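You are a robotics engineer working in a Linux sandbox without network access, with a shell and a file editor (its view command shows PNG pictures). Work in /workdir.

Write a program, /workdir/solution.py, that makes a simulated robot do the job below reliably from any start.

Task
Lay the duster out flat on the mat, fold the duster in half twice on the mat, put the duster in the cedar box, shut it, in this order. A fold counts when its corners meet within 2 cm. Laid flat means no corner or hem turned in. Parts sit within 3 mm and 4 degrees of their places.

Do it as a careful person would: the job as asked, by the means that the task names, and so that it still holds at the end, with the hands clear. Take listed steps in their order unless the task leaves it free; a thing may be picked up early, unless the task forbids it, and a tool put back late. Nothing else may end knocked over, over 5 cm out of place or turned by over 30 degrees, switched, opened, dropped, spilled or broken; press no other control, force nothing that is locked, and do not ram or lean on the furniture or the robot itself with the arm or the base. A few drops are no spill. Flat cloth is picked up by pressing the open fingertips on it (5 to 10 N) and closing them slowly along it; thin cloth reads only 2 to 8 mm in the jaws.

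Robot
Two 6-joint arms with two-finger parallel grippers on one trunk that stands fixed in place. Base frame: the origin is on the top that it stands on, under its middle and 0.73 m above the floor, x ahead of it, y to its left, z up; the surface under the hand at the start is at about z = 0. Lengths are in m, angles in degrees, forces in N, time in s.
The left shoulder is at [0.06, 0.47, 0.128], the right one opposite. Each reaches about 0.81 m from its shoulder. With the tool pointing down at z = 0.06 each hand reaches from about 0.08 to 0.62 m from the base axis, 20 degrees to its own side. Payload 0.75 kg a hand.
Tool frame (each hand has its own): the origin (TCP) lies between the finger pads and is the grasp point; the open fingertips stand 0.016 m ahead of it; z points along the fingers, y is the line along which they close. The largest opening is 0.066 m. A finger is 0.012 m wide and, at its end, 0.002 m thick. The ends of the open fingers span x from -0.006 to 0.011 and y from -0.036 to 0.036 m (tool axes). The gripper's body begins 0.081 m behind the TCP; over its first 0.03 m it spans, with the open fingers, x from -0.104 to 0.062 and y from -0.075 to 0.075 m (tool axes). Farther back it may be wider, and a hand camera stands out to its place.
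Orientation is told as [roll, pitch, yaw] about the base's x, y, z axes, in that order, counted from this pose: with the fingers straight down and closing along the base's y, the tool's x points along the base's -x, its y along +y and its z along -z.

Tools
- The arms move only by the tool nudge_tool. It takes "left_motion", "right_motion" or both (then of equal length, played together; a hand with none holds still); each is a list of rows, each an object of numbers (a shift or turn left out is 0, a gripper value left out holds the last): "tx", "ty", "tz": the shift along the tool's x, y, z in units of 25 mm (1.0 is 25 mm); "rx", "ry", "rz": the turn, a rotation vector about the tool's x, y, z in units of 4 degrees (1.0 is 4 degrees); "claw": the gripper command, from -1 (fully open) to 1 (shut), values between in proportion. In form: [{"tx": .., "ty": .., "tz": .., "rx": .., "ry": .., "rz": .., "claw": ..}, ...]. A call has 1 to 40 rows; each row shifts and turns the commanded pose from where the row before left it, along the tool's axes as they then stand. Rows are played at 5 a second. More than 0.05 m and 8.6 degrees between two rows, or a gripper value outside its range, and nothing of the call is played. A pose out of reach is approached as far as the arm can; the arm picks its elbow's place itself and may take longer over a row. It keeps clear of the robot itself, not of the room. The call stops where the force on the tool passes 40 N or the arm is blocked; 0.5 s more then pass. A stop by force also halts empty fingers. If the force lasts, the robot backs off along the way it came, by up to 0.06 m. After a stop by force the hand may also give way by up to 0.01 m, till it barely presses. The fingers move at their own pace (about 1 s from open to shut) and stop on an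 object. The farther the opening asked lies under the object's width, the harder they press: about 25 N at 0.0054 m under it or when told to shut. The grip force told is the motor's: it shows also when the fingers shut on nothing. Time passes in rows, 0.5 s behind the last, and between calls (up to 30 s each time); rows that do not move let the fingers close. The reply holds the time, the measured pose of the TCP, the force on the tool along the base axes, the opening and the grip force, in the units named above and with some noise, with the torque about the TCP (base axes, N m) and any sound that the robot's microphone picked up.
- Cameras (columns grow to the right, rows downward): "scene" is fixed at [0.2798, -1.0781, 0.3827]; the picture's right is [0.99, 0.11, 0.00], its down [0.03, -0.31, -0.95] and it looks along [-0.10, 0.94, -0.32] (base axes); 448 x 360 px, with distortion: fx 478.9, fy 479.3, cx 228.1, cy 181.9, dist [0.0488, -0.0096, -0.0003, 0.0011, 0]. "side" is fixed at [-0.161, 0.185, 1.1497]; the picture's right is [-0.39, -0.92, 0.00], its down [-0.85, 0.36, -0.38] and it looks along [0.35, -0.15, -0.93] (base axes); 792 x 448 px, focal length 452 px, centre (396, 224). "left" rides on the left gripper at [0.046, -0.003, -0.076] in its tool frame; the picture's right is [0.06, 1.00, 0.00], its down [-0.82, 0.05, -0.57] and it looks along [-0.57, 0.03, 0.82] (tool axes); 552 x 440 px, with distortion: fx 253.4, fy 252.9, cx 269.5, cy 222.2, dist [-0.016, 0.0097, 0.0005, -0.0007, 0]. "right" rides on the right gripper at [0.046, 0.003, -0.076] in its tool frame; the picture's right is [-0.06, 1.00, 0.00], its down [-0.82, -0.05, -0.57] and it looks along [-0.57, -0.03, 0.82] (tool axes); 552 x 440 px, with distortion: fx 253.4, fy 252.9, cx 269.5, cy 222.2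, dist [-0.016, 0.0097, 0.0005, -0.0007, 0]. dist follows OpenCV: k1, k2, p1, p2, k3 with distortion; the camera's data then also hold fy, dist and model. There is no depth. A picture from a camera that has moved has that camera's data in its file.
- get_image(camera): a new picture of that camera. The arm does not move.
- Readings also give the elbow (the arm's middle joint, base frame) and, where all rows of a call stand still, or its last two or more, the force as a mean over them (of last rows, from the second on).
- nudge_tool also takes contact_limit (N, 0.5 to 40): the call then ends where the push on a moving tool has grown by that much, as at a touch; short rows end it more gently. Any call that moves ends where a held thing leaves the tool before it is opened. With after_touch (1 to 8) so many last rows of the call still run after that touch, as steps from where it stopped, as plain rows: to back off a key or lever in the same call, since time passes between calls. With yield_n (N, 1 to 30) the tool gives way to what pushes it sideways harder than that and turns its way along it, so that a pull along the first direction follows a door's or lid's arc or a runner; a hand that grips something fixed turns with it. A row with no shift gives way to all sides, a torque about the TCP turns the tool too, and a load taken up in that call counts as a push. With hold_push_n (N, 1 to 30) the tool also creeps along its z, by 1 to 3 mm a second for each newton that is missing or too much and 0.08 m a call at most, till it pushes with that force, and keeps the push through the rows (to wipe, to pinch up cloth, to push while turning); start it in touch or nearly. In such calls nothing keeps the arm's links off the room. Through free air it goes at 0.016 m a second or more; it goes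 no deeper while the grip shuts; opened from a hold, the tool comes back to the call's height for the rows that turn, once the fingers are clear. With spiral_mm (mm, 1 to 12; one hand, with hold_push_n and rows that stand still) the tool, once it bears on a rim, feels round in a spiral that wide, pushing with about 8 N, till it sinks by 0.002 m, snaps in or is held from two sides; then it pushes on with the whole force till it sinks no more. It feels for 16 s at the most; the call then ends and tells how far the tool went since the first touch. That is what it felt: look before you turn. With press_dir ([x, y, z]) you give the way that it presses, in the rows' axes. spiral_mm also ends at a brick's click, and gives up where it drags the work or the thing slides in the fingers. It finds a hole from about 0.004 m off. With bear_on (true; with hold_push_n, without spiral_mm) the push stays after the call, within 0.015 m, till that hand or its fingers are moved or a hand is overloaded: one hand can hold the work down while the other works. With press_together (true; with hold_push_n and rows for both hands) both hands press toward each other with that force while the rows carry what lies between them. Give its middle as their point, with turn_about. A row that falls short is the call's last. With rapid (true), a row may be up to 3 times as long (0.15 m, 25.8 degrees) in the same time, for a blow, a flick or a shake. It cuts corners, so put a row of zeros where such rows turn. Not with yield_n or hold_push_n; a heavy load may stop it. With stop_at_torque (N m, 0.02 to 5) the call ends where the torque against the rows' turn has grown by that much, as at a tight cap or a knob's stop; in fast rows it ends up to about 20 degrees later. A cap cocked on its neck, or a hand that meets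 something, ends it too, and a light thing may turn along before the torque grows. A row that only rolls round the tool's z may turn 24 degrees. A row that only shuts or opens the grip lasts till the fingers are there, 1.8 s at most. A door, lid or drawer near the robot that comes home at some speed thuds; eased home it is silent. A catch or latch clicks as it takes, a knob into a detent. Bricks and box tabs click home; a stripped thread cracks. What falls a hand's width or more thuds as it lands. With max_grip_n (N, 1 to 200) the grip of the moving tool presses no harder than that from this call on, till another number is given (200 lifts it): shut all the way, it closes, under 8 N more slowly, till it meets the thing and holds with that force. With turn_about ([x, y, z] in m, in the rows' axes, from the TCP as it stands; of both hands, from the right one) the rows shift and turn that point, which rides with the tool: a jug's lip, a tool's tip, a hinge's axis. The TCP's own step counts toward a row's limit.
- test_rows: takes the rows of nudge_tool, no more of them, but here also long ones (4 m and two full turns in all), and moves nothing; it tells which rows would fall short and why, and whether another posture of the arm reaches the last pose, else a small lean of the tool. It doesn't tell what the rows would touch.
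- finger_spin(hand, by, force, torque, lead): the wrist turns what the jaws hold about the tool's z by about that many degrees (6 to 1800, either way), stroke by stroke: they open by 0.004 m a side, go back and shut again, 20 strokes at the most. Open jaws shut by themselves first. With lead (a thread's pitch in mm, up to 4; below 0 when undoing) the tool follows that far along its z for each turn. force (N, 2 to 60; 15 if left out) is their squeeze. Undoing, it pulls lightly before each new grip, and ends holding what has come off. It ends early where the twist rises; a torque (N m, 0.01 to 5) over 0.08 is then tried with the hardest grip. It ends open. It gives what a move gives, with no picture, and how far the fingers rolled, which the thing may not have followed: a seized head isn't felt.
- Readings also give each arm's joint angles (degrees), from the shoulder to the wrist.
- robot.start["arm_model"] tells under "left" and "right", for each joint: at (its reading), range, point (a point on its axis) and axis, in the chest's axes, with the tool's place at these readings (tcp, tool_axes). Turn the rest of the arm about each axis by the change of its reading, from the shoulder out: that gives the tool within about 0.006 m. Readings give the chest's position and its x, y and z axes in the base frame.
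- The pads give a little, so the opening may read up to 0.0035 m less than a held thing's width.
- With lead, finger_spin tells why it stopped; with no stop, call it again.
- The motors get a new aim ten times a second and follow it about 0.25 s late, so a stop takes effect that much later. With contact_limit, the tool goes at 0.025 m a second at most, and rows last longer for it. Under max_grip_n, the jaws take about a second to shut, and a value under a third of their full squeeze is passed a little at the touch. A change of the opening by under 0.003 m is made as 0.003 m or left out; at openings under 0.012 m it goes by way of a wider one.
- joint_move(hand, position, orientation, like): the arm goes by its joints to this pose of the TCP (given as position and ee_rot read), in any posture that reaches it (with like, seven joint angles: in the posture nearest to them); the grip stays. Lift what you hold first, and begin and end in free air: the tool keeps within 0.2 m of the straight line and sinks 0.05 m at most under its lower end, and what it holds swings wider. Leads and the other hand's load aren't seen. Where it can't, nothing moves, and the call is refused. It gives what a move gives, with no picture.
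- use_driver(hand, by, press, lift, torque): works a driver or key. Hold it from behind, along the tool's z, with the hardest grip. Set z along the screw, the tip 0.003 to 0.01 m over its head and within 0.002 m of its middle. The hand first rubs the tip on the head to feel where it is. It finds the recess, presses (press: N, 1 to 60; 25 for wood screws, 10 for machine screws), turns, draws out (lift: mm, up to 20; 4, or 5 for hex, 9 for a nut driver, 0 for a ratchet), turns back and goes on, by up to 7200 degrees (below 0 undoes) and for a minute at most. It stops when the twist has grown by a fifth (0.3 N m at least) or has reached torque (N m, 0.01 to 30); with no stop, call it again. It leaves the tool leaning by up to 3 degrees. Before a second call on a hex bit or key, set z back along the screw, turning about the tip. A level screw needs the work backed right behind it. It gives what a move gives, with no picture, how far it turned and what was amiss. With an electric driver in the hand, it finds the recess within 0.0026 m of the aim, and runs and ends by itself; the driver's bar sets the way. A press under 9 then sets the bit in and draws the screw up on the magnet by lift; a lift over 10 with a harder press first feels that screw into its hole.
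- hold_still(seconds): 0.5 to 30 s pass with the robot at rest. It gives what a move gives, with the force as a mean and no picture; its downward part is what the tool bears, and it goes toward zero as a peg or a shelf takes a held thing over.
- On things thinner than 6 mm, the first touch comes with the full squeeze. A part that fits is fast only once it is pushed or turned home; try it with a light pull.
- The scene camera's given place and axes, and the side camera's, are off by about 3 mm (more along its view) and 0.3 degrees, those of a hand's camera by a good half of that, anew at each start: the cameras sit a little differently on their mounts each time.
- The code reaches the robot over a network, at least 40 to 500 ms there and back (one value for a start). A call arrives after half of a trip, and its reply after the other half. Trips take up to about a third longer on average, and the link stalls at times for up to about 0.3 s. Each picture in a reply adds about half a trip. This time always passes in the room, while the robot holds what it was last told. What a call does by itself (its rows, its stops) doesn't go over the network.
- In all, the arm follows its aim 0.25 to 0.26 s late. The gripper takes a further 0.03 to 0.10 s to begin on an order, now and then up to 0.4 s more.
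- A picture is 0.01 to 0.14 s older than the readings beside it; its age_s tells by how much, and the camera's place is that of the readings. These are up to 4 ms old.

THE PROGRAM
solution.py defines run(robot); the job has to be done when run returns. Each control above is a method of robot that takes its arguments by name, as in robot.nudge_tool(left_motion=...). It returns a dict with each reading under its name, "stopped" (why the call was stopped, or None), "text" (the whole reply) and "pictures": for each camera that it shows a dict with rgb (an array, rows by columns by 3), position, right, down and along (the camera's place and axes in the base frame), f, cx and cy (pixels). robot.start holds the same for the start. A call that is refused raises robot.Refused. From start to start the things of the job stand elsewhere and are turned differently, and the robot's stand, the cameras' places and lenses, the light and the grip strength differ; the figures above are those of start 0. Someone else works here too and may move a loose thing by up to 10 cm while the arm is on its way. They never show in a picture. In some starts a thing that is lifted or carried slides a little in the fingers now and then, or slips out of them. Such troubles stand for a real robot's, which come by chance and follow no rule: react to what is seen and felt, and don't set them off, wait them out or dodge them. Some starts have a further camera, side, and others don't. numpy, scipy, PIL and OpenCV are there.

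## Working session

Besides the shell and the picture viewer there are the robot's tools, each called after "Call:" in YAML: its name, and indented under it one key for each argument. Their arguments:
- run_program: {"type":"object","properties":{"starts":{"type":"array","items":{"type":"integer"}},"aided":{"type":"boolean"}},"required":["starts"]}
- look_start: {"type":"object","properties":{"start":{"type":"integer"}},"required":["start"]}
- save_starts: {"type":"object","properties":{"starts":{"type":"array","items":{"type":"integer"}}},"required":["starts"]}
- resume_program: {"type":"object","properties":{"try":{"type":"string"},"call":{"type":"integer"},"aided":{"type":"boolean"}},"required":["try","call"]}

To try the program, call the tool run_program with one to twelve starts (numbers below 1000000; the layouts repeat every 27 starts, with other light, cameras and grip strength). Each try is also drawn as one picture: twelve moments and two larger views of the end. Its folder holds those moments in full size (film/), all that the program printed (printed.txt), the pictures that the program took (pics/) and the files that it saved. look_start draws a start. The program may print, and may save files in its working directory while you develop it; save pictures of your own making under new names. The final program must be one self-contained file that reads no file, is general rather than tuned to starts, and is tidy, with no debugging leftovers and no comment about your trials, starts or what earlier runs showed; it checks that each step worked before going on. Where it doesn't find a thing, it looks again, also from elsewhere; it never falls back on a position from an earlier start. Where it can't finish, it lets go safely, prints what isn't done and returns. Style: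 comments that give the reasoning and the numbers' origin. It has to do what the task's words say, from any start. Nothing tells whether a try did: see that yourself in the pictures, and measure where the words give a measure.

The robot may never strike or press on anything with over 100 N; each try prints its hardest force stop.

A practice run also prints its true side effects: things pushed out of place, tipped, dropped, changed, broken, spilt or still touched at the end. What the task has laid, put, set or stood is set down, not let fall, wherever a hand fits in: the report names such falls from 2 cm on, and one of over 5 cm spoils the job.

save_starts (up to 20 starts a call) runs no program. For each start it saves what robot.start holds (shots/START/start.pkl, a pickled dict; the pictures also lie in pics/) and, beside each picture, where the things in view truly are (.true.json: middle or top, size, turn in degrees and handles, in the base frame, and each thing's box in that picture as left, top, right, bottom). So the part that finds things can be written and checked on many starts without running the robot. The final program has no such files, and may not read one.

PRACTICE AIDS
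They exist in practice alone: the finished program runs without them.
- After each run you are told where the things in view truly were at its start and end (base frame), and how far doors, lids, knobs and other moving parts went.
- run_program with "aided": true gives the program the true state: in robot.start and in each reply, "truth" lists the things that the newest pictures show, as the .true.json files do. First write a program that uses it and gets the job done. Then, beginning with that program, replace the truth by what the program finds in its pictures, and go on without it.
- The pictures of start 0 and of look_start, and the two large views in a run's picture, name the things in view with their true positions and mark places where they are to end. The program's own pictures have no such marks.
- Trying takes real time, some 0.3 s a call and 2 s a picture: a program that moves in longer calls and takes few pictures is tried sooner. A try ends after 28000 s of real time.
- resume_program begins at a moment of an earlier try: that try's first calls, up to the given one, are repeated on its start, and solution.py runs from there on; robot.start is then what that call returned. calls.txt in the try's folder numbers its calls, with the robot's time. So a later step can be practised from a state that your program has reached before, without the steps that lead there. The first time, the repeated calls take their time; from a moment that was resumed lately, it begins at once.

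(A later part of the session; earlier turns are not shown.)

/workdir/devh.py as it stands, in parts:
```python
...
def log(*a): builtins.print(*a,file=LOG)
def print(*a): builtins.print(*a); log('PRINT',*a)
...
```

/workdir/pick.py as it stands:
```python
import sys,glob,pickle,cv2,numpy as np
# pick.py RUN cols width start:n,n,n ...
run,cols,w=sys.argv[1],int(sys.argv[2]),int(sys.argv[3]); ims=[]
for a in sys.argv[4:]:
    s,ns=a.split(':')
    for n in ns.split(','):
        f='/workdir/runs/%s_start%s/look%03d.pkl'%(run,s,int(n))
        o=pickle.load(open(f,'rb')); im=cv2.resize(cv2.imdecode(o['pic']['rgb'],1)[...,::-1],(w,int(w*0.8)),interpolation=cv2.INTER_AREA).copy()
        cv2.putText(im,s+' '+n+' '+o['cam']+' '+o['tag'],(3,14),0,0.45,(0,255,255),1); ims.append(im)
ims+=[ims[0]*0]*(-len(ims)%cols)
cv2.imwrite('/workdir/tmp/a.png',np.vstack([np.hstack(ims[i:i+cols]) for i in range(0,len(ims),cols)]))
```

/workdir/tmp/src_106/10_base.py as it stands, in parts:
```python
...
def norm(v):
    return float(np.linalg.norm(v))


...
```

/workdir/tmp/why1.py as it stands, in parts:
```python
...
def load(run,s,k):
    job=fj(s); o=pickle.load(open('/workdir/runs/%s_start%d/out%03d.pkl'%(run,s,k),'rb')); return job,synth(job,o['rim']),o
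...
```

```bash
cd /workdir; cat > tmp/eh.py <<'E'
import sys,re,glob,pickle,numpy as np
rows=[]
for run in sys.argv[1:]:
  for d in sorted(glob.glob('/workdir/runs/%s_start*'%run),key=lambda d:int(d.split('start')[-1])):
    fs=sorted(glob.glob(d+'/out*.pkl')); O=[pickle.load(open(f,'rb')) for f in fs]
    for i,o in enumerate(O[:-1]):
        if o['tag']=='ends' and o['truth'] is not None:
            c=o['truth']; n=O[i+1]
            a=0 if np.linalg.norm(c[0,:2]-c[2,:2])>np.linalg.norm(c[1,:2]-c[3,:2]) else 1
            f=c[[1-a,3-a]]; mk=np.array(o.get('marks',[[0,0]]))
            ap=mk[np.linalg.norm(mk-f[:,:2].mean(0),axis=1).argmin()]
            f=f[np.argsort(f[:,2])]
            rows.append((int(1000*np.linalg.norm(f[0,:2]-f[1,:2])),np.round((f[1]-f[0])*1000).astype(int).tolist(),int(1000*np.linalg.norm(c[a,:2]-c[a+2,:2])),round(o['open'],2),n['tag'],round(n['open'],2),fs[i].split('runs/')[1]))
for r in sorted(rows): print(*r)
E
python3 tmp/eh.py 084 091 095 097 103 107
```

```text
4 [4, 3, 8] 376 0.48 hem 1.02 103_start86/out003.pkl
8 [8, 0, 2] 376 0.49 hem 0.73 095_start62/out003.pkl
10 [-10, -4, 8] 347 0.48 hem 0.85 091_start51/out017.pkl
13 [-3, 13, 0] 331 0.43 hem 1.02 097_start82/out003.pkl
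15 [12, -10, 15] 392 0.51 hem 0.88 107_start86/out003.pkl
16 [1, -16, 1] 345 0.49 hem 0.51 107_start79/out003.pkl
17 [-3, -17, 12] 352 0.46 hem 1.0 107_start77/out003.pkl
17 [16, -7, 0] 382 0.49 hem-m 0.48 091_start57/out014.pkl
18 [11, 15, 8] 350 0.3 corner 0.33 084_start41/out009.pkl
20 [11, -17, 3] 382 0.52 hem 0.49 107_start81/out003.pkl
22 [14, -17, 0] 376 0.5 corner 0.59 084_start37/out003.pkl
24 [15, -19, 11] 371 0.49 hem 0.64 107_start79/out006.pkl
27 [-15, -23, 0] 389 0.37 hem 0.74 103_start95/out005.pkl
27 [-11, -25, 0] 390 0.6 hem 0.6 107_start88/out003.pkl
28 [-19, 21, 3] 386 0.55 hem 0.92 103_start94/out003.pkl
29 [-12, 26, 4] 331 0.46 hem 0.98 095_start66/out003.pkl
30 [-9, -29, 0] 281 0.43 corner 0.44 091_start51/out015.pkl
31 [-31, -3, 4] 326 0.51 hem 0.88 091_start58/out015.pkl
31 [-24, -21, 9] 366 0.48 hem 0.58 095_start70/out012.pkl
32 [-2, -32, 11] 386 0.51 hem 0.77 084_start46/out008.pkl
32 [3, -32, 0] 367 0.52 corner 0.36 084_start40/out003.pkl
32 [12, -30, 7] 317 0.36 hem 0.47 095_start60/out007.pkl
34 [15, 31, 0] 64 0.18 corner 0.43 084_start41/out007.pkl
37 [-12, 35, 0] 393 0.49 hem 0.44 107_start88/out005.pkl
37 [27, -26, 0] 346 0.37 corner 0.36 095_start70/out010.pkl
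37 [35, 14, 1] 370 0.37 corner 0.47 091_start54/out003.pkl
38 [14, -36, 0] 125 0.32 corner 0.39 091_start49/out016.pkl
39 [-25, -31, 0] 380 0.37 corner 0.34 103_start89/out012.pkl
39 [-20, -34, 3] 392 0.55 hem 1.02 097_start74/out003.pkl
39 [26, 30, 3] 389 0.38 hem-x 0.28 103_start89/out014.pkl
39 [37, 14, 4] 343 0.49 hem-x 0.51 103_start89/out003.pkl
40 [-19, -36, 1] 391 0.55 hem 1.03 097_start79/out003.pkl
40 [-16, -37, 6] 386 0.53 hem 0.96 095_start71/out003.pkl
40 [25, 32, 4] 347 0.51 hem-m 0.52 095_start70/out003.pkl
40 [39, 11, 4] 345 0.5 hem 1.0 103_start89/out005.pkl
41 [-41, 4, 3] 358 0.47 hem 0.75 097_start75/out003.pkl
41 [4, 41, 4] 350 0.51 corner 0.28 084_start41/out005.pkl
42 [-27, -33, 2] 387 0.54 hem 1.02 084_start47/out004.pkl
42 [33, 27, 2] 380 0.56 hem-m 0.57 084_start39/out005.pkl
42 [39, -17, 2] 357 0.48 hem 1.0 091_start56/out003.pkl
43 [25, -36, 0] 343 0.45 hem 0.71 107_start90/out003.pkl
43 [29, -33, 4] 383 0.5 hem 0.71 091_start50/out007.pkl
44 [-31, -32, 3] 383 0.55 hem 1.03 091_start53/out003.pkl
44 [-11, -43, 0] 362 0.52 hem 0.98 107_start83/out003.pkl
46 [-13, -45, 2] 387 0.53 hem-m 0.52 107_start80/out003.pkl
47 [-23, -42, 9] 387 0.56 hem 1.01 091_start59/out003.pkl
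47 [14, 45, 0] 311 0.47 hem 1.0 084_start37/out006.pkl
47 [35, 32, 1] 378 0.42 hem 0.78 103_start85/out005.pkl
48 [-42, -25, 8] 385 0.6 hem 1.01 084_start44/out003.pkl
48 [-25, -41, 7] 381 0.55 hem-m 0.57 095_start60/out003.pkl
48 [-18, -45, 12] 356 0.53 hem 1.03 084_start43/out003.pkl
48 [-14, 46, 17] 359 0.33 hem-x 0.31 103_start91/out005.pkl
49 [-32, -38, 0] 389 0.59 hem 1.04 107_start87/out003.pkl
49 [48, -10, 9] 367 0.5 hem 0.83 103_start92/out008.pkl
51 [-16, 49, 2] 322 0.45 corner 0.39 103_start95/out023.pkl
52 [-37, -37, 0] 392 0.59 hem 1.01 097_start80/out003.pkl
52 [2, -52, 0] 380 0.51 hem 0.8 095_start62/out005.pkl
53 [-39, -37, 4] 385 0.59 hem 1.0 095_start61/out003.pkl
54 [-5, -54, 3] 330 0.35 corner 0.4 084_start39/out003.pkl
54 [40, -37, 4] 372 0.48 hem-x 0.57 084_start42/out003.pkl
54 [44, 32, 1] 358 0.44 corner 0.44 084_start38/out012.pkl
55 [-18, -53, 11] 383 0.55 hem 1.03 103_start88/out003.pkl
55 [-12, -54, 4] 338 0.51 hem-m 0.49 084_start45/out004.pkl
56 [-34, -45, 3] 346 0.4 corner 0.4 084_start38/out008.pkl
56 [-32, -46, 0] 385 0.58 hem 1.03 097_start81/out003.pkl
56 [39, 41, 0] 365 0.43 corner 0.38 084_start38/out006.pkl
58 [-38, -44, 2] 354 0.42 corner 0.4 084_start38/out010.pkl
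59 [-55, -22, 14] 354 0.43 hem 0.51 103_start91/out008.pkl
59 [4, 59, 14] 345 0.33 corner 0.39 103_start95/out003.pkl
60 [-43, -43, 7] 344 0.45 corner 0.45 091_start51/out012.pkl
60 [-40, -46, 3] 370 0.55 hem-x 0.52 097_start83/out003.pkl
60 [-16, -58, 0] 387 0.55 hem 0.5 103_start85/out003.pkl
62 [-3, -62, 0] 300 0.46 corner 0.39 084_start38/out014.pkl
63 [48, 42, 0] 324 0.56 hem 0.96 097_start76/out005.pkl
63 [49, 41, 2] 344 0.48 corner-m 0.49 084_start40/out005.pkl
64 [-24, -60, 12] 372 0.56 hem 1.02 091_start51/out003.pkl
64 [-6, 64, 5] 380 0.54 hem 0.64 095_start69/out005.pkl
64 [60, -25, 0] 372 0.47 corner 0.41 084_start46/out004.pkl
65 [-64, 14, 1] 363 0.47 hem 0.62 095_start65/out003.pkl
65 [-7, -65, 0] 361 0.48 corner 0.37 084_start38/out004.pkl
65 [-6, 65, 12] 362 0.47 hem 0.42 103_start92/out003.pkl
66 [33, 58, 2] 377 0.58 hem 1.01 091_start52/out003.pkl
66 [54, -39, 4] 347 0.39 hem 0.66 103_start93/out003.pkl
67 [-51, 44, 1] 351 0.54 hem-m 0.54 103_start90/out003.pkl
68 [-68, -3, 6] 358 0.52 hem 1.01 103_start91/out011.pkl
68 [-22, -65, 2] 374 0.4 corner 0.31 091_start50/out005.pkl
68 [-11, -68, 4] 366 0.54 hem 1.03 097_start78/out003.pkl
69 [-61, -33, 9] 367 0.55 hem 1.01 091_start54/out005.pkl
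69 [-8, 69, 5] 380 0.56 hem 0.55 095_start69/out003.pkl
70 [27, 65, 2] 374 0.53 hem-m 0.57 097_start73/out003.pkl
71 [-32, -63, 14] 117 0.28 corner 0.37 091_start57/out012.pkl
72 [18, -70, 0] 343 0.32 corner 0.36 103_start91/out003.pkl
73 [7, -73, 2] 375 0.51 hem 0.51 091_start50/out003.pkl
74 [54, -51, 11] 337 0.46 hem 0.7 091_start55/out011.pkl
75 [-43, -62, 2] 205 0.48 corner 0.36 084_start40/out009.pkl
76 [33, -69, 21] 351 0.45 hem 0.62 091_start48/out004.pkl
76 [41, -65, 0] 376 0.52 hem-m 0.54 095_start68/out003.pkl
77 [-12, -77, 0] 350 0.53 hem 1.0 095_start63/out003.pkl
79 [58, 54, 0] 343 0.31 corner 0.31 084_start41/out011.pkl
80 [-16, 79, 12] 374 0.55 hem 1.02 095_start64/out003.pkl
84 [-82, -22, 3] 391 0.6 hem 0.92 097_start72/out003.pkl
84 [-74, -40, 1] 367 0.63 hem 1.0 107_start94/out003.pkl
84 [-31, -78, 7] 390 0.58 hem 1.01 103_start87/out003.pkl
86 [-85, -16, 3] 348 0.53 hem 0.9 091_start57/out003.pkl
86 [25, -83, 22] 351 0.52 hem 0.59 103_start84/out003.pkl
86 [52, 69, 6] 388 0.62 hem 0.99 107_start74/out003.pkl
89 [1, -89, 0] 372 0.56 hem 1.01 107_start78/out003.pkl
95 [79, 54, 1] 386 0.53 hem 1.01 084_start42/out005.pkl
97 [49, 84, 5] 354 0.57 hem 1.03 097_start83/out005.pkl
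100 [-62, -79, 2] 317 0.53 corner 0.5 084_start41/out003.pkl
105 [7, -105, 20] 349 0.54 hem 0.79 084_start36/out003.pkl
106 [-34, 101, 4] 372 0.54 hem 0.57 103_start93/out008.pkl
113 [21, -112, 25] 286 0.4 corner 0.35 091_start55/out009.pkl
115 [-24, 113, 0] 311 0.45 corner-m 0.5 091_start48/out014.pkl
115 [111, -33, 15] 163 0.32 corner 0.32 091_start49/out014.pkl
120 [118, 24, 1] 304 0.42 corner-m 0.43 091_start55/out003.pkl
132 [-64, -115, 1] 351 0.56 hem 1.01 091_start58/out003.pkl
132 [36, 127, 0] 291 0.52 corner 0.58 084_start46/out006.pkl
142 [55, 132, 3] 354 0.4 corner 0.41 091_start49/out018.pkl
143 [-27, -141, 0] 352 0.53 hem 1.0 084_start40/out014.pkl
144 [-105, 99, 10] 266 0.52 hem 1.01 095_start60/out015.pkl
147 [119, 88, 1] 324 0.44 hem 0.99 095_start67/out003.pkl
148 [111, -98, 38] 278 0.54 hem 0.82 095_start68/out006.pkl
149 [-49, -142, 11] 304 0.5 corner 0.38 084_start40/out012.pkl
153 [139, -65, 5] 364 0.47 hem 0.95 107_start90/out005.pkl
154 [-22, 153, 4] 186 0.33 corner 0.33 103_start89/out017.pkl
167 [-42, -162, 0] 367 0.59 hem 0.77 091_start49/out003.pkl
174 [114, 133, 11] 344 0.68 corner 0.37 084_start41/out013.pkl
175 [-49, -169, 1] 183 0.28 corner 0.24 091_start49/out012.pkl
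177 [163, 69, 8] 346 0.49 corner 0.54 097_start76/out003.pkl
203 [57, -195, 0] 223 0.32 corner 0.39 091_start59/out012.pkl
215 [119, -180, 21] 255 0.49 corner 0.49 091_start59/out014.pkl
217 [196, 96, 19] 324 0.53 hem 0.85 091_start59/out016.pkl
242 [91, -224, 18] 268 0.37 corner 0.4 103_start89/out010.pkl
259 [-146, -214, 0] 324 0.65 hem 0.99 097_start77/out003.pkl
```

```bash
cd /workdir; for s in 87 80; do awk '/STEP F2/{f=1} f' runs/107_start$s/log.txt | cut -c1-200 | head -60; echo; done
```

```text
STEP F2 t222 #145
 #146 t224.7 r 9 [0.2703, -0.2827, 0.2109] [-4.1, 4.2, 53.0] F [6.5, 6.8, 4.4] w 0.0659 0.0   
PLAN TurnOver tried 1 tests 1 cpu 0.2 
 #148 t227.7 l 11 [0.3, -0.0495, 0.0376] [2.6, -27.9, -1.1] F [0.2, -3.3, 4.6] w 0.03 0.0   
 #149 t228.7 l 2 [0.3009, -0.049, 0.0364] [2.3, -28.1, -0.2] F [1.7, -4.6, 2.6] w 0.03 0.0   
 #150 t230.5 l 6 [0.3008, -0.0479, 0.0281] [2.3, -28.2, -0.1] F [0.76, -3.46, 4.63] w 0.03 0.1   
 #151 t232.1 l 5 [0.3018, -0.0496, 0.019] [1.8, -28.6, 0.6] F [-3.49, 11.78, 7.24] w 0.0297 0.0   
 #152 t233.6 l 4 [0.3023, -0.0501, 0.0189] [1.8, -28.7, 0.7] F [-5.03, 16.4, 9.42] w 0.0295 0.1   
 #153 t235.0 l 4 [0.3023, -0.0502, 0.0189] [1.8, -28.7, 0.7] F [-3.6, 12.61, 9.24] w 0.0295 0.0   
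 #154 t236.4 l 4 [0.3024, -0.0504, 0.0189] [1.8, -28.7, 0.8] F [-4.11, 12.25, 10.24] w 0.0295 0.1   
 #155 t238.8 l 8 [0.3081, -0.0615, 0.0186] [1.7, -29.2, 0.8] F [-3.9, 17.81, 9.06] w 0.0057 17.3   
 #156 t240.5 l 3 [0.3076, -0.0612, 0.0186] [-0.3, -28.8, 0.8] F [6.1, -19.1, 3.6] w 0.002 27.1   
 #157 t245.0 r 19 [0.3719, -0.1711, 0.0252] [15.8, -43.6, 157.5] F [-11.9, -7.6, 2.8] w 0.0659 0.1   
 #158 t247.6 l 10 [0.301, -0.1036, 0.0956] [-13.7, -27.0, 7.2] F [-4.7, 21.9, -2.4] w 0.002 26.7   
 #159 t248.5 l 2 [0.3004, -0.108, 0.1038] [-14.5, -27.3, 7.8] F [-6.3, 23.4, -3.3] w 0.002 27.2   
 #159 t248.5 r 2 [0.3753, -0.1649, 0.0273] [13.5, -43.7, 158.7] F [-9.5, -6.6, 1.9] w 0.0659 0.0   
 #160 look 31 right ramp
LEG ramp [312, -106, 93] [368, -150, 20] [[90, -154, 3], [96, -154, 1], [365, -166, 1], [348, -173, 1]]
 #161 t250.2 l 5 [0.3011, -0.11, 0.1034] [-14.5, -27.3, 7.8] F [-6.0, 21.7, -3.4] w 0.002 27.0   
 #161 t250.2 r 5 [0.3387, -0.1689, 0.0189] [14.3, -44.0, 157.7] F [15.0, 8.3, -3.4] w 0.0659 0.0   
 #162 t253.8 l 14 [0.3041, -0.065, 0.0331] [-28.4, -25.1, 15.1] F [1.9, -5.9, -3.1] w 0.002 26.9   
 #162 t253.8 r 14 [0.3134, -0.1587, 0.032] [48.9, 1.6, 65.7] F [12.2, 6.2, -2.7] w 0.0659 0.0   
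 #163 t254.8 l 2 [0.3036, -0.0618, 0.0375] [-28.7, -25.2, 15.5] F [4.0, -16.7, -4.9] w 0.002 27.3   
 #163 t254.8 r 2 [0.3114, -0.1567, 0.0367] [48.5, 1.5, 65.9] F [10.0, 5.9, -5.9] w 0.0659 0.0   
 #164 look 32 right leg
LEG [312, -64, 27] [309, -138, 32] [[91, -153, 2], [96, -153, 1], [339, -183, 27], [320, -189, 11]]
 #165 t257.3 r 9 [0.3262, -0.166, 0.027] [48.4, 1.1, 65.9] F [-10.23, -4.94, 1.91] w 0.0025 27.1   
 #166 look 33 right scooped
ACT scoop True [0.002, 0.0025] tips [[312, -64, 27], [324, -147, 22]] plan [[312, -60], [317, -146]] [[91, -153, 2], [96, -153, 1], [337, -181, 41], [317, -188, 26]] t257 #166
 #167 t263.1 l 25 [0.1655, -0.0478, 0.0589] [35.3, -29.4, -170.1] F [-3.2, 2.2, 2.6] w 0.0021 26.6   
 #167 t263.1 r 25 [0.1447, -0.1496, 0.0581] [-39.8, -7.4, 121.7] F [2.4, 3.4, 2.6] w 0.0025 27.2   
 #168 look 34 right 
ACT shift [-8, 22] target [118, -178] tip [148, -147, 40] [[109, -154, 3], [111, -153, 1], [145, -180, 60], [159, -184, 36]]
 #169 t264.7 l 4 [0.1571, -0.0296, 0.0518] [34.6, -29.5, -170.0] F [4.4, -17.2, -5.3] w 0.0021 26.6   
 #169 t264.7 r 4 [0.1385, -0.1312, 0.0563] [-39.7, -7.1, 121.6] F [3.0, -1.1, 0.2] w 0.0024 26.8   
 #170 look 35 right 
ACT shift [-6, 22] target [118, -178] tip [142, -128, 38] [[110, -154, 3], [113, -153, 1], [139, -161, 59], [153, -166, 35]]
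 #171 t266.4 l 5 [0.1534, -0.0271, 0.0322] [37.9, -17.6, 169.4] F [-5.8, 5.2, 2.2] w 0.002 27.4   
 #171 t266.4 r 5 [0.1249, -0.1232, 0.0286] [-48.5, 3.9, 126.0] F [3.0, -1.3, 3.9] w 0.0027 27.1   
 #172 t267.4 l 2 [0.1559, -0.0265, 0.0325] [37.6, -17.3, 169.4] F [-4.0, 7.5, 0.2] w 0.002 26.7   
 #172 t267.4 r 2 [0.1268, -0.1202, 0.03] [-48.3, 3.9, 124.4] F [2.5, -4.7, 2.5] w 0.0025 27.1   
 #173 t268.4 l 2 [0.1596, -0.0292, 0.0355] [38.0, -17.1, 169.7] F [-5.4, 10.1, 2.6] w 0.002 27.1   
 #173 t268.4 r 2 [0.1287, -0.1191, 0.0309] [-48.7, 3.7, 124.4] F [-1.0, -0.4, 1.3] w 0.0024 26.7   
 #174 t270.0 l 4 [0.1618, -0.0291, 0.0353] [38.0, -17.0, 169.9] F [-4.89, 9.81, 1.81] w 0.02 0.1   
 #174 t270.0 r 4 [0.1303, -0.1193, 0.0308] [-48.6, 3.8, 124.2] F [-1.1, 1.3, 0.67] w 0.0204 0.2   
 #175 t271.8 l 6 [0.179, -0.0057, 0.0663] [37.5, -17.3, 170.1] F [5.6, -11.8, -5.1] w 0.02 0.0   
 #175 t271.8 r 6 [0.1007, -0.1373, 0.0628] [-48.4, 4.4, 124.4] F [-1.1, 7.6, -6.7] w 0.0204 0.0   
ACT turned True t272 #175
 #176 t273.4 l 4 [0.1785, -0.004, 0.0661] [37.6, -17.5, 170.0] F [5.23, -10.35, -4.48] w 0.04 0.0   
 #176 t273.4 r 4 [0.1009, -0.1375, 0.0634] [-48.6, 4.5, 124.3] F [-1.03, 5.95, -4.98] w 0.0405 0.1   
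 #177 t274.8 l 4 [0.1775, -0.0008, 0.1061] [37.1, -17.8, 170.5] F [-0.2, -0.4, -8.1] w 0.04 0.0   
 #177 t274.8 r 4 [0.1017, -0.1415, 0.1186] [-48.6, 5.1, 123.5] F [0.6, 1.1, -6.9] w 0.0405 0.0   
 #180 t279.9 l 20 [0.2738, 0.263, 0.21] [-2.3, -0.1, -51.0] F [6.3, -6.9, 2.1] w 0.0659 0.0   
 #180 t279.9 r 20 [0.1946, -0.2398, 0.303] [-2.2, -3.9, 91.9] F [0.5, 1.5, -5.5] w 0.0659 0.1   
 #181 look 36 right 
QUAD 7 F2 t280 #181 open 0.26 mid [177, -85] sides [135, 146, 133, 136] diag [202, 186] blunt [5, 3, 5, 2] tip [116, 124, 109, 105] stray 3 true sides [2, 5, 24, 30] diag [7, 28] open 0.26 top 0.02 z[
PRINT 280 s: starting over, as the fold's corners do not meet.
CRASH Traceback (most recent call last):
  File "solution.py", line 2367, in run
    try: main()

STEP F2 t422 #251
 #252 t424.9 r 10 [0.2707, -0.2659, 0.21] [-0.1, 1.4, 49.4] F [7.1, 7.1, 3.4] w 0.0659 0.1   
PLAN TurnOver tried 1 tests 1 cpu 0.2 
 #254 t428.2 l 12 [0.2753, -0.0625, 0.0468] [1.9, -33.1, -0.5] F [-0.7, -3.0, 4.5] w 0.0299 0.1   
 #255 t429.2 l 2 [0.2903, -0.0588, 0.044] [1.6, -33.6, 0.4] F [-1.8, 5.8, 4.2] w 0.0299 0.1   
 #256 t431.1 l 6 [0.2907, -0.0612, 0.0334] [1.5, -33.6, 0.2] F [-0.23, 1.2, 4.06] w 0.0299 0.1   
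 #257 t432.7 l 5 [0.2914, -0.0624, 0.0264] [0.8, -34.0, 0.6] F [0.0, -3.4, 7.17] w 0.0299 0.1   
 #258 t434.3 l 4 [0.2916, -0.0629, 0.0263] [0.7, -34.2, 0.7] F [0.37, -5.21, 8.78] w 0.0295 0.0   
 #259 t435.7 l 4 [0.2913, -0.0628, 0.0261] [0.6, -34.2, 0.7] F [-0.91, -1.02, 9.15] w 0.0295 0.0   
 #260 t437.1 l 4 [0.2913, -0.0628, 0.0261] [0.6, -34.3, 0.7] F [-1.11, 0.04, 9.86] w 0.0295 0.1   
 #261 t444.1 l 8 [0.2934, -0.0743, 0.0257] [1.0, -34.5, 0.3] F [-3.2, 14.35, 8.44] w 0.0022 10.0   
 #262 t445.6 l 4 [0.2874, -0.0738, 0.0259] [-0.7, -33.9, 1.1] F [4.9, -20.7, 3.0] w 0.0022 9.9   
 #263 t450.0 r 19 [0.3689, -0.1534, 0.0267] [13.8, -44.6, 155.4] F [-11.4, -8.2, 2.5] w 0.0659 0.1   
 #264 t452.6 l 10 [0.2794, -0.1176, 0.1029] [-15.4, -32.4, 8.6] F [-3.8, 22.1, -1.3] w 0.0022 10.7   
 #265 t453.6 l 2 [0.2871, -0.1174, 0.1117] [-16.3, -31.9, 10.1] F [-5.3, 23.4, -3.6] w 0.0022 10.1   
 #265 t453.6 r 2 [0.3758, -0.1481, 0.0312] [11.5, -44.2, 156.6] F [-13.2, -8.1, 1.4] w 0.0659 0.0   
 #266 t454.7 l 2 [0.2892, -0.1176, 0.111] [-16.1, -32.3, 10.0] F [-5.1, 22.8, -2.8] w 0.0022 10.2   
 #266 t454.7 r 2 [0.3768, -0.1488, 0.032] [11.4, -44.4, 156.3] F [-7.5, -4.5, 0.7] w 0.0659 0.0   
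 #267 look 39 right ramp
LEG ramp [300, -112, 93] [362, -150, 21] [[348, -186, 1], [73, -172, 3], [72, -169, 1], [346, -177, 1]]
 #268 t456.5 l 5 [0.2925, -0.1171, 0.1119] [-16.6, -32.5, 10.8] F [0.9, -8.6, 3.5] w 0.0022 10.4   
 #268 t456.5 r 5 [0.338, -0.1535, 0.0244] [12.7, -44.9, 155.2] F [13.6, 8.9, -5.3] w 0.0659 0.0   
 #269 t460.0 l 14 [0.2867, -0.0752, 0.0369] [-29.9, -29.0, 14.8] F [2.6, -15.5, -3.3] w 0.0022 10.0   
 #269 t460.0 r 14 [0.317, -0.1451, 0.0386] [50.2, 1.9, 61.8] F [12.0, 7.0, -5.6] w 0.0659 0.0   
 #270 t461.0 l 2 [0.2862, -0.0751, 0.0431] [-30.5, -28.8, 15.1] F [5.6, -13.3, -5.7] w 0.0022 10.2   
 #270 t461.0 r 2 [0.318, -0.1446, 0.0451] [49.4, 1.0, 61.4] F [10.8, 7.4, -5.6] w 0.0659 0.1   
 #271 look 40 right leg
LEG [302, -69, 27] [304, -141, 35] [[345, -182, 38], [77, -172, 4], [77, -168, 1], [340, -183, 33]]
 #272 t463.6 r 9 [0.335, -0.1536, 0.0355] [49.1, 0.3, 61.2] F [-10.33, -5.35, 2.04] w 0.0025 30.8   
 #273 look 41 right scooped
ACT scoop True [0.0022, 0.0025] tips [[302, -69, 28], [321, -150, 25]] plan [[300, -64], [310, -147]] [[340, -179, 51], [77, -172, 4], [77, -169, 1], [338, -180, 47]] t464 #273
 #274 t469.4 l 25 [0.1438, -0.0505, 0.0486] [34.0, -25.7, -169.9] F [-4.0, 7.9, 1.1] w 0.0022 10.3   
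 #274 t469.4 r 25 [0.1388, -0.1522, 0.0557] [-35.6, -13.1, 118.1] F [0.9, 5.0, 3.3] w 0.0025 31.2   
 #275 look 42 right 
ACT shift [-14, -2] target [118, -185] tip [143, -149, 41] [[137, -182, 68], [104, -188, 4], [102, -186, 1], [139, -179, 68]]
 #276 t470.9 l 3 [0.1309, -0.0536, 0.0482] [33.8, -25.8, -170.3] F [2.1, -7.3, -0.7] w 0.0022 10.2   
 #276 t470.9 r 3 [0.1258, -0.1547, 0.0545] [-35.7, -12.2, 118.4] F [0.6, 9.0, -2.0] w 0.0025 31.1   
 #277 look 43 right 
ACT shift [-14, -2] target [118, -185] tip [131, -152, 40] [[125, -184, 68], [104, -188, 4], [102, -186, 1], [126, -181, 67]]
 #278 t472.7 l 5 [0.1244, -0.0534, 0.0232] [35.4, -14.3, 169.2] F [-3.3, 6.8, 1.9] w 0.0022 9.8   
 #278 t472.7 r 5 [0.1127, -0.155, 0.0239] [-44.6, -1.1, 123.1] F [1.9, -0.8, 3.7] w 0.0025 31.1   
 #279 t473.7 l 2 [0.1325, -0.0563, 0.0229] [35.0, -14.0, 169.0] F [-4.2, 8.5, 1.3] w 0.0022 10.1   
 #279 t473.7 r 2 [0.1174, -0.1546, 0.0236] [-44.9, -0.8, 122.0] F [0.4, -3.8, 3.8] w 0.0025 31.0   
 #280 t474.8 l 2 [0.137, -0.0574, 0.0237] [35.4, -14.0, 169.9] F [0.0, -3.5, 0.9] w 0.0022 9.9   
 #280 t474.8 r 2 [0.1198, -0.1543, 0.0241] [-45.2, -0.8, 121.6] F [-0.1, -1.9, 1.2] w 0.0025 31.0   
 #281 t476.4 l 4 [0.1377, -0.0571, 0.0232] [35.3, -13.7, 170.0] F [2.2, -6.13, -0.32] w 0.0202 0.1   
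 #281 t476.4 r 4 [0.1211, -0.1545, 0.0245] [-45.3, -0.6, 121.4] F [0.92, -2.9, 2.14] w 0.0198 0.1   
 #282 t478.2 l 6 [0.1551, -0.0307, 0.0538] [34.8, -13.9, 170.3] F [4.0, -14.5, -5.9] w 0.0202 0.1   
 #282 t478.2 r 6 [0.0922, -0.1736, 0.056] [-45.1, -0.1, 121.1] F [-0.8, 4.3, -6.0] w 0.0205 0.2   
ACT turned True t478 #282
 #283 t480.9 l 4 [0.1554, -0.0288, 0.0543] [34.6, -14.3, 170.1] F [3.55, -10.79, -4.57] w 0.04 0.1   
 #283 t480.9 r 4 [0.0919, -0.174, 0.0564] [-45.0, 0.0, 121.0] F [1.68, -1.54, 0.27] w 0.0403 0.0   
 #284 t482.3 l 4 [0.1553, -0.0251, 0.0964] [33.9, -14.5, 170.7] F [-0.2, -0.6, -7.7] w 0.04 0.0   
 #284 t482.3 r 4 [0.0919, -0.1747, 0.1139] [-45.2, 0.3, 121.1] F [1.2, 1.6, -7.7] w 0.0403 0.1   
 #287 t487.4 l 20 [0.2715, 0.2665, 0.2084] [3.2, -0.7, -50.6] F [7.4, -8.3, 2.1] w 0.0659 0.1   
 #287 t487.4 r 20 [0.187, -0.2235, 0.3083] [0.5, -8.5, 89.3] F [-0.9, 1.2, -5.0] w 0.0659 0.0   
 #288 look 44 right 
QUAD 12 F2 t487 #288 open 0.26 mid [159, -116] sides [147, 139, 120, 137] diag [192, 191] blunt [10, 7, 4, 1] tip [136, 113, 116, 105] stray 6 true sides [5, 4, 9, 12] diag [5, 7] open 0.26 top 0.035 
PRINT 487 s: starting over, as the fold's corners do not meet.
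CRASH Traceback (most recent call last):
```

```bash
cd /workdir; python3 pick.py 107 4 395 87:30,31,32,33,34,35,36 80:38,39,40,41,42,43,44
```

```text
(no output)
```

View /workdir/tmp/a.png

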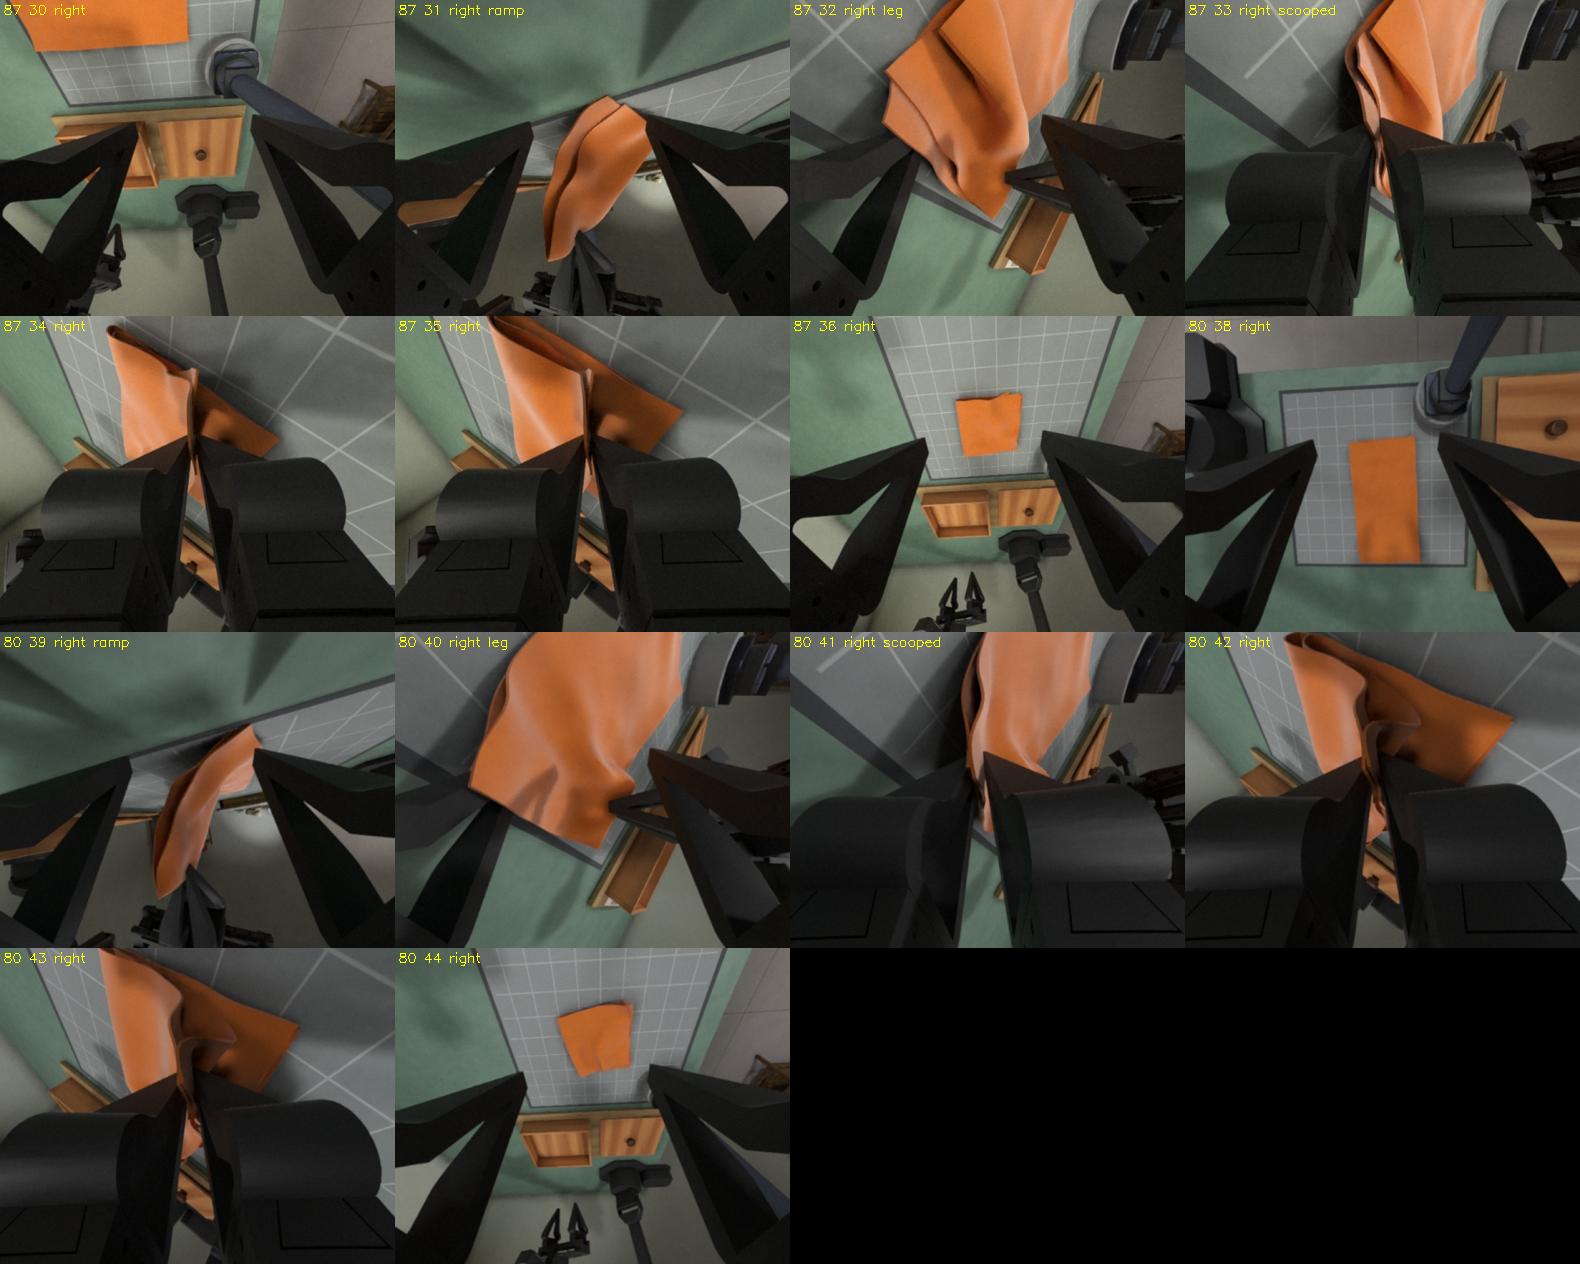

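```bash
cd /workdir; awk '/STEP stow/{f=1} f' runs/107_start77/log.txt | cut -c1-290 | head -90; tail -22 runs/107_start77/calls.txt | cut -c1-400
```

```text
STEP stow t321 #195
 #198 t324.3 l 10 [0.2735, 0.1923, 0.1863] [3.5, 25.0, -87.3] F [-5.0, 9.8, -4.7] w 0.066 0.1   
 #198 t324.3 r 10 [0.2705, -0.267, 0.2151] [0.9, 0.5, 48.1] F [6.8, 7.8, 5.1] w 0.066 0.0   
 #199 look 36 left 
FOUND box [289.6 203.1] [-0.3041] (array([289.7, 202.7,  35. ]), -90.0, 0) t324 #199
 #200 t327.4 l 8 [0.2713, 0.2723, 0.2154] [2.2, 0.2, -49.3] F [6.4, -6.1, 3.3] w 0.066 0.0   
PLAN Stow tried 1 tests 1 cpu 0.1 
 #202 t330.2 r 10 [0.2539, -0.0148, 0.042] [45.0, 1.2, 77.0] F [2.1, 1.8, 4.0] w 0.0399 0.1   
 #203 t331.2 r 2 [0.2489, -0.0177, 0.0341] [45.9, 1.9, 76.5] F [6.6, 8.0, -0.3] w 0.0399 0.0   
 #204 t332.2 r 2 [0.2505, -0.0162, 0.036] [45.7, 1.6, 76.4] F [-10.5, -11.4, 1.5] w 0.0399 0.1   
 #205 t334.0 r 6 [0.2339, -0.0396, 0.0303] [46.2, 2.3, 76.1] F [11.5, 13.5, -4.9] w 0.0399 0.1   
 #206 t336.4 r 9 [0.2425, -0.0408, 0.0284] [45.6, 1.7, 76.4] F [-8.95, -10.1, 1.71] w 0.004 25.4   
ACT nip True 0.004
 #207 t338.2 r 6 [0.2438, -0.0491, 0.0525] [68.3, 2.8, 62.3] F [9.4, 10.3, -6.8] w 0.004 24.9   
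 #208 t339.2 r 2 [0.2447, -0.051, 0.0659] [68.8, 1.6, 62.3] F [10.1, 10.7, -6.0] w 0.004 25.6   
 #209 t342.6 l 13 [0.1554, -0.0169, 0.0662] [-45.6, -0.8, 1.8] F [1.6, -0.4, 2.9] w 0.066 0.0   
 #210 t343.6 l 2 [0.1559, -0.0164, 0.059] [-45.3, -0.6, 1.7] F [-0.7, 0.7, 2.5] w 0.066 0.0   
 #211 look 37 left 
ACT shift [12, 12] target [116, -27] tip [230, -47, 57] [[118, -149, 2], [120, -144, 1], [123, -147, 13], [122, -148, 4]]
 #212 t345.4 l 5 [0.1706, -0.0152, 0.0463] [-44.9, 0.2, 1.9] F [-5.0, 9.0, 6.7] w 0.066 0.1   
 #213 t346.6 l 3 [0.1729, -0.0228, 0.0459] [-45.5, 0.3, 2.1] F [-7.2, 11.0, 14.3] w 0.066 0.1   
 #214 t347.8 l 3 [0.1762, -0.0265, 0.0362] [-45.2, 0.3, 2.0] F [-6.5, 18.5, 17.2] w 0.0657 0.0   
 #215 t349.0 l 4 [0.1784, -0.032, 0.0361] [-45.3, 0.4, 2.1] F [1.7, -4.1, -0.3] w 0.0657 0.1  STOP stopped in row 4 (left hand): the force on the tool passed its limit at 40 N (the readings are from after the  
 #216 t350.4 l 4 [0.1784, -0.0319, 0.0361] [-45.3, 0.4, 2.1] F [1.65, -3.44, -0.27] w 0.0657 0.2   
 #217 t352.2 l 6 [0.1773, 0.0026, 0.0655] [-44.8, 0.3, 2.1] F [3.0, -10.3, -5.9] w 0.066 0.1   
 #218 t353.8 r 4 [0.2445, -0.0516, 0.0675] [68.8, 1.5, 62.2] F [-0.1, -0.12, 0.15] w 0.0198 0.1   
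 #219 t355.6 r 6 [0.283, -0.0726, 0.087] [68.9, 1.4, 62.1] F [-10.6, -8.2, 3.6] w 0.0198 0.0   
 #220 look 38 left bite
ACT bite False 0.066 [185, -6, 56] [5, 14, 11, 4, 14, 5] t356 #220
 #221 t357.2 r 4 [0.284, -0.0732, 0.0455] [69.1, 1.2, 62.4] F [-2.4, -1.8, 1.8] w 0.0198 0.1  STOP stopped in row 4 (right hand): the force on the tool passed its limit at 40 N (the readings are from after the 
 #222 t359.0 r 4 [0.284, -0.0732, 0.0455] [69.1, 1.2, 62.4] F [-3.08, -1.91, 0.71] w 0.0399 0.0   
 #223 t360.4 l 4 [0.1781, 0.0055, 0.1036] [-43.6, 0.5, 2.6] F [1.0, -1.6, -7.9] w 0.066 0.1   
 #223 t360.4 r 4 [0.2812, -0.0761, 0.108] [69.5, 2.5, 62.4] F [1.3, 2.4, -6.9] w 0.0399 0.0   
 #226 t363.9 l 12 [0.2692, 0.2709, 0.2073] [2.1, 0.8, -49.1] F [1.6, -1.5, -5.8] w 0.066 0.1   
 #226 t363.9 r 12 [0.1801, -0.0962, 0.2396] [-0.2, 10.9, 43.4] F [1.7, 2.1, -6.0] w 0.0657 0.0   
 #227 look 39 right 
 #229 t366.2 r 5 [0.1304, 0.0139, 0.1905] [-0.3, 9.5, 43.5] F [-2.2, -18.8, -6.7] w 0.0657 0.0   
 #230 look 40 right 
QUAD 9 box t366 #230 open 0.26 mid [192, -83] sides [134, 135, 138, 140] diag [192, 195] blunt [4, 3, 2, 4] tip [107, 114, 105, 106] stray 3 true sides [5, 6, 4, 4] diag [8, 4] open 0.27 top 0.016 z[2, 14, 14, 1] GAPS [5, 14, 11, 4, 14, 5] [[119, -149, 2], [120, -144, 1], [126, -146, 14], 
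ACT stagger 5
 #233 t369.2 l 9 [0.2932, 0.1934, 0.1825] [3.2, 25.8, -87.8] F [-4.5, 10.1, -3.2] w 0.066 0.2   
 #233 t369.2 r 9 [0.2686, -0.2684, 0.2188] [1.0, -0.1, 47.9] F [6.6, 6.1, 4.0] w 0.0657 0.0   
 #234 look 41 left 
FOUND box [294.8 203.3] [1.4674] (array([294.7, 203.7,  35. ]), -88.0, 0) t369 #234
 #235 t372.4 l 8 [0.2729, 0.2693, 0.2104] [2.5, 0.4, -49.4] F [6.4, -6.9, 4.1] w 0.066 0.1   
PLAN Stow tried 1 tests 1 cpu 0.1 
 #237 t375.2 r 10 [0.2713, -0.0116, 0.0477] [44.8, 0.6, 69.4] F [2.0, 1.7, 4.3] w 0.0399 0.1   
 #238 t376.3 r 2 [0.2695, -0.0116, 0.0385] [45.4, 1.5, 69.2] F [-6.3, -8.9, 2.9] w 0.0399 0.1   
 #239 t377.4 r 3 [0.269, -0.0113, 0.0328] [45.5, 1.6, 69.3] F [-5.3, -7.3, 3.6] w 0.0399 0.1   
 #240 t379.2 r 6 [0.256, -0.0284, 0.0303] [45.4, 0.3, 68.1] F [13.2, 12.9, 0.1] w 0.0396 0.1   
 #241 t380.4 r 3 [0.2525, -0.0318, 0.0301] [45.4, 0.3, 67.8] F [14.5, 11.4, 1.9] w 0.0396 0.1   
 #242 t382.9 r 9 [0.2464, -0.0315, 0.0249] [45.4, 0.6, 69.4] F [-9.02, -9.1, 5.24] w 0.004 24.9   
ACT nip True 0.004
 #243 t384.7 r 6 [0.2582, -0.043, 0.0561] [68.0, 2.0, 54.9] F [8.9, 9.0, -7.1] w 0.0036 25.7   
 #244 t385.6 r 2 [0.2572, -0.0437, 0.0646] [68.8, 1.6, 55.0] F [8.0, 7.3, -6.9] w 0.0036 24.8   
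 #245 t388.7 l 12 [0.1755, -0.0004, 0.0593] [-44.6, -0.9, -6.1] F [1.2, -0.4, 6.5] w 0.066 0.1   
 #246 t389.7 l 2 [0.1754, -0.0008, 0.0595] [-45.0, -0.9, -6.1] F [3.3, -11.7, 4.6] w 0.066 0.1   
 #247 look 42 left 
ACT shift [11, 8] target [135, -1] tip [243, -38, 55] [[123, -129, 2], [125, -124, 1], [129, -128, 13], [126, -128, 4]]
 #248 t391.4 l 5 [0.179, -0.008, 0.0559] [-46.2, 0.5, -5.8] F [-8.3, 2.4, 15.0] w 0.066 0.0   
 #249 t393.1 l 5 [0.1823, -0.0125, 0.0545] [-47.8, 1.7, -5.4] F [-13.4, 2.9, 29.5] w 0.066 0.1   
 #250 t394.8 l 4 [0.193, -0.0125, 0.0341] [-47.9, 0.6, -6.6] F [-1.8, 3.0, 2.1] w 0.066 0.2  STOP stopped in row 4 (left hand): the force on the tool passed its limit at 40 N (the readings are from after the  
 #251 t396.2 l 4 [0.193, -0.0125, 0.0341] [-47.9, 0.6, -6.6] F [-0.15, 0.61, -0.88] w 0.066 0.1   
 #252 t397.4 l 6 [0.1929, -0.0124, 0.0341] [-47.9, 0.5, -6.7] F [1.4, -6.1, -6.3] w 0.066 0.1  STOP stopped in row 3 (left hand): the force on the tool passed its limit at 57 N (the readings are from after the  
 #253 t399.0 r 4 [0.257, -0.0442, 0.0663] [68.9, 1.5, 55.1] F [-0.06, 0.28, -0.47] w 0.0205 0.1   
 #254 t400.8 r 6 [0.293, -0.07, 0.0828] [69.2, 2.0, 55.0] F [-6.9, -4.5, -1.7] w 0.0205 0.0   
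 #255 look 43 left bite
ACT bite False 0.066 [200, -23, 26] [5, 15, 10, 4, 15, 6] t401 #255
 #256 t403.4 r 4 [0.293, -0.07, 0.083] [69.2, 2.0, 55.0] F [-1.53, -0.81, -0.11] w 0.0406 0.2   
 #257 t404.5 l 5 [0.1931, -0.0133, 0.0339] [-46.7, 0.3, -6.6] F [-1.8, 0.6, -2.3] w 0.066 0.1  STOP stopped in row 3 (left hand): the force on the tool passed its limit at 61 N (the readings are from after the  
 #257 t404.5 r 5 [0.2935, -0.0704, 0.0848] [69.3, 2.4, 55.0] F [3.7, 2.7, 0.7] w 0.0406 0.1  STOP stopped in row 3 (left hand): the force on the tool passed its limit at 61 N (the readings are from after the  
 #260 t406.1 l 15 [0.1933, -0.0134, 0.0338] [-46.5, 0.6, -6.7] F [-0.8, 1.1, 0.7] w 0.066 0.1  STOP stopped in row 3 (left hand): the force on the tool passed its limit at 45 N (the readings are from after the  
 #260 t406.1 r 15 [0.2917, -0.0714, 0.0872] [68.0, 3.7, 55.3] F [1.6, 0.1, 4.2] w 0.066 0.0  STOP stopped in row 3 (left hand): the force on the tool passed its limit at 45 N (the readings are from after the  
PRINT 406 s: starting over, as a hand was stopped on its way: stopped in row 3 (left hand): the force on the tool passed its limit at 45 N (the readings are from after the stop); the commanded pose is now the measured one.
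 #261 t407.2 l 5 [0.1935, -0.0138, 0.0335] [-45.4, 0.4, -6.6] F [-1.3, 0.6, -2.1] w 0.066 0.2  STOP stopped in row 3 (left hand): the force on the tool passed its limit at 61 N (the readings are from after the  
 #261 t407.2 r 5 [0.2915, -0.0715, 0.0875] [68.2, 3.8, 55.3] F [4.1, 1.9, 0.5] w 0.066 0.1  STOP stopped in row 3 (left hand): the force on the tool passed its limit at 61 N (the readings are from after the  
CRASH Traceback (most recent call last):
  File "solution.py", line 2367, in run
    try: main()
         ~~~~^^
  File "solution.py", line 2363, in main
    def main(): _run(SPY)
                ~~~~^^^^^
  File "solution.py", line 2238, in run
    job.fold_into_box()
    ~~~~~~~~~~~~~~~~~^^
  File "solution.py", line 2186, in fold_into_box
    quad = self.lay_out()
  File "solution.py", line 2286, in <lambda>
    old=getattr(owner,name); setattr(owner,name,lambda *a,**k: f(old,*a,**k)); return f
240 379.2 s nudge_tool
241 380.4 s nudge_tool
242 382.9 s nudge_tool
243 384.7 s nudge_tool
244 385.6 s nudge_tool
245 388.7 s nudge_tool
246 389.7 s nudge_tool
247 389.8 s get_image
248 391.4 s nudge_tool
249 393.1 s nudge_tool
250 394.8 s nudge_tool
251 396.2 s nudge_tool
252 397.4 s nudge_tool
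253 399.0 s nudge_tool
254 400.8 s nudge_tool
255 400.9 s get_image
256 403.4 s nudge_tool
257 404.5 s nudge_tool
258 404.9 s test_rows
259 405.0 s test_rows
260 406.1 s nudge_tool
261 407.2 s nudge_tool
```

```bash
cd /workdir; cat > tmp/clr.py <<'E'
import sys,re,glob,ast,numpy as np
for run in sys.argv[1:]:
  for d in sorted(glob.glob('/workdir/runs/%s_start*'%run),key=lambda d:int(d.split('start')[-1])):
    kind=None; f1=f2=None
    for l in open(d+'/log.txt'):
        if l.startswith('STEP'): kind=l.split()[1]
        if l.startswith('QUAD'):
            w=l.split(); mid=eval(re.search(r'mid (\[.*?\])',l).group(1))
            if w[2]=='F1': f1=mid
            if w[2] in('F2','box'): f2=mid
            if w[2]=='F2': print(d.split('/')[-1],'F1',f1,'F2',f2,'gap',max(eval(re.search(r'GAPS (\[.*?\])',l).group(1))) if 'GAPS' in l else '')
        if l.startswith('FOUND box'): box=l.split(']')[0][9:]
        if kind=='stow' and l.startswith('ACT shift') and 'None' not in l:
            s,t,tip=[np.array(eval(x)) for x in re.findall(r'\[[-\d, ]+\]',l)[:3]]
            e=t+0.54*(tip[:2]-t)+0.46*s
            print('      edge',e.round(),'shift',s,'box',box)
E
python3 tmp/clr.py 095 097 098 099 100 101 102 103 104 105 106 107
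```

```text
095_start60 F1 [214, -115] F2 [166, -93] gap 23
095_start61 F1 [215, -107] F2 [180, -92] gap 16
095_start62 F1 [206, -111] F2 [160, -90] gap 32
095_start63 F1 [213, -112] F2 [163, -95] gap 34
095_start65 F1 [205, -119] F2 [152, -99] gap 31
095_start67 F1 [210, -113] F2 [160, -107] gap 27
095_start68 F1 [213, -117] F2 [173, -114] gap 15
095_start69 F1 [193, -111] F2 [152, -118] gap 33
095_start71 F1 [205, -109] F2 [165, -105] gap 18
097_start72 F1 [210, -115] F2 [209, -121] gap 272
097_start72 F1 [210, -115] F2 [209, -128] gap 272
097_start72 F1 [210, -115] F2 [209, -135] gap 272
097_start74 F1 [201, -111] F2 [156, -88] gap 9
097_start77 F1 [208, -114] F2 [164, -108] gap 14
097_start78 F1 [217, -104] F2 [234, -102] gap 272
097_start79 F1 [207, -116] F2 [151, -107] gap 19
097_start80 F1 [206, -119] F2 [154, -96] gap 16
097_start81 F1 [211, -111] F2 [161, -99] gap 12
097_start82 F1 [211, -120] F2 [160, -100] gap 20
097_start83 F1 [213, -110] F2 [172, -112] gap 29
102_start43 F1 None F2 [174, -92] gap 12
103_start84 F1 [212, -103] F2 [174, -85] gap 23
103_start85 F1 [218, -113] F2 [169, -104] gap 28
103_start85 F1 [218, -113] F2 [169, -103] gap 28
103_start86 F1 [217, -111] F2 [177, -106] gap 15
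103_start87 F1 [215, -107] F2 [167, -87] gap 19
103_start88 F1 [212, -113] F2 [169, -112] gap 11
103_start90 F1 [217, -113] F2 [168, -103] gap 18
103_start91 F1 [204, -110] F2 [160, -105] gap 10
103_start92 F1 [202, -112] F2 [160, -97] gap 24
103_start92 F1 [202, -112] F2 [160, -97] gap 24
103_start93 F1 [212, -113] F2 [162, -98] gap 15
103_start94 F1 [217, -123] F2 [158, -116] gap 11
103_start95 F1 [218, -112] F2 [175, -100] gap 14
104_start87 F1 None F2 [168, -88] gap 19
105_start87 F1 None F2 [168, -88] gap 19
106_start87 F1 None F2 [168, -87] gap 19
      edge [166. -24.] shift [7 7] box  [285.9 210.9
107_start77 F1 [218, -108] F2 [180, -99] gap 13
      edge [183. -32.] shift [12 12] box  [289.6 203.1
      edge [198. -17.] shift [11  8] box  [294.8 203.3
107_start80 F1 [203, -113] F2 [159, -116] gap 35
107_start87 F1 [213, -108] F2 [177, -85] gap 30
107_start94 F1 [215, -121] F2 [160, -106] gap 12
      edge [147. -50.] shift [-11 -10] box  [292.9 199. 
```

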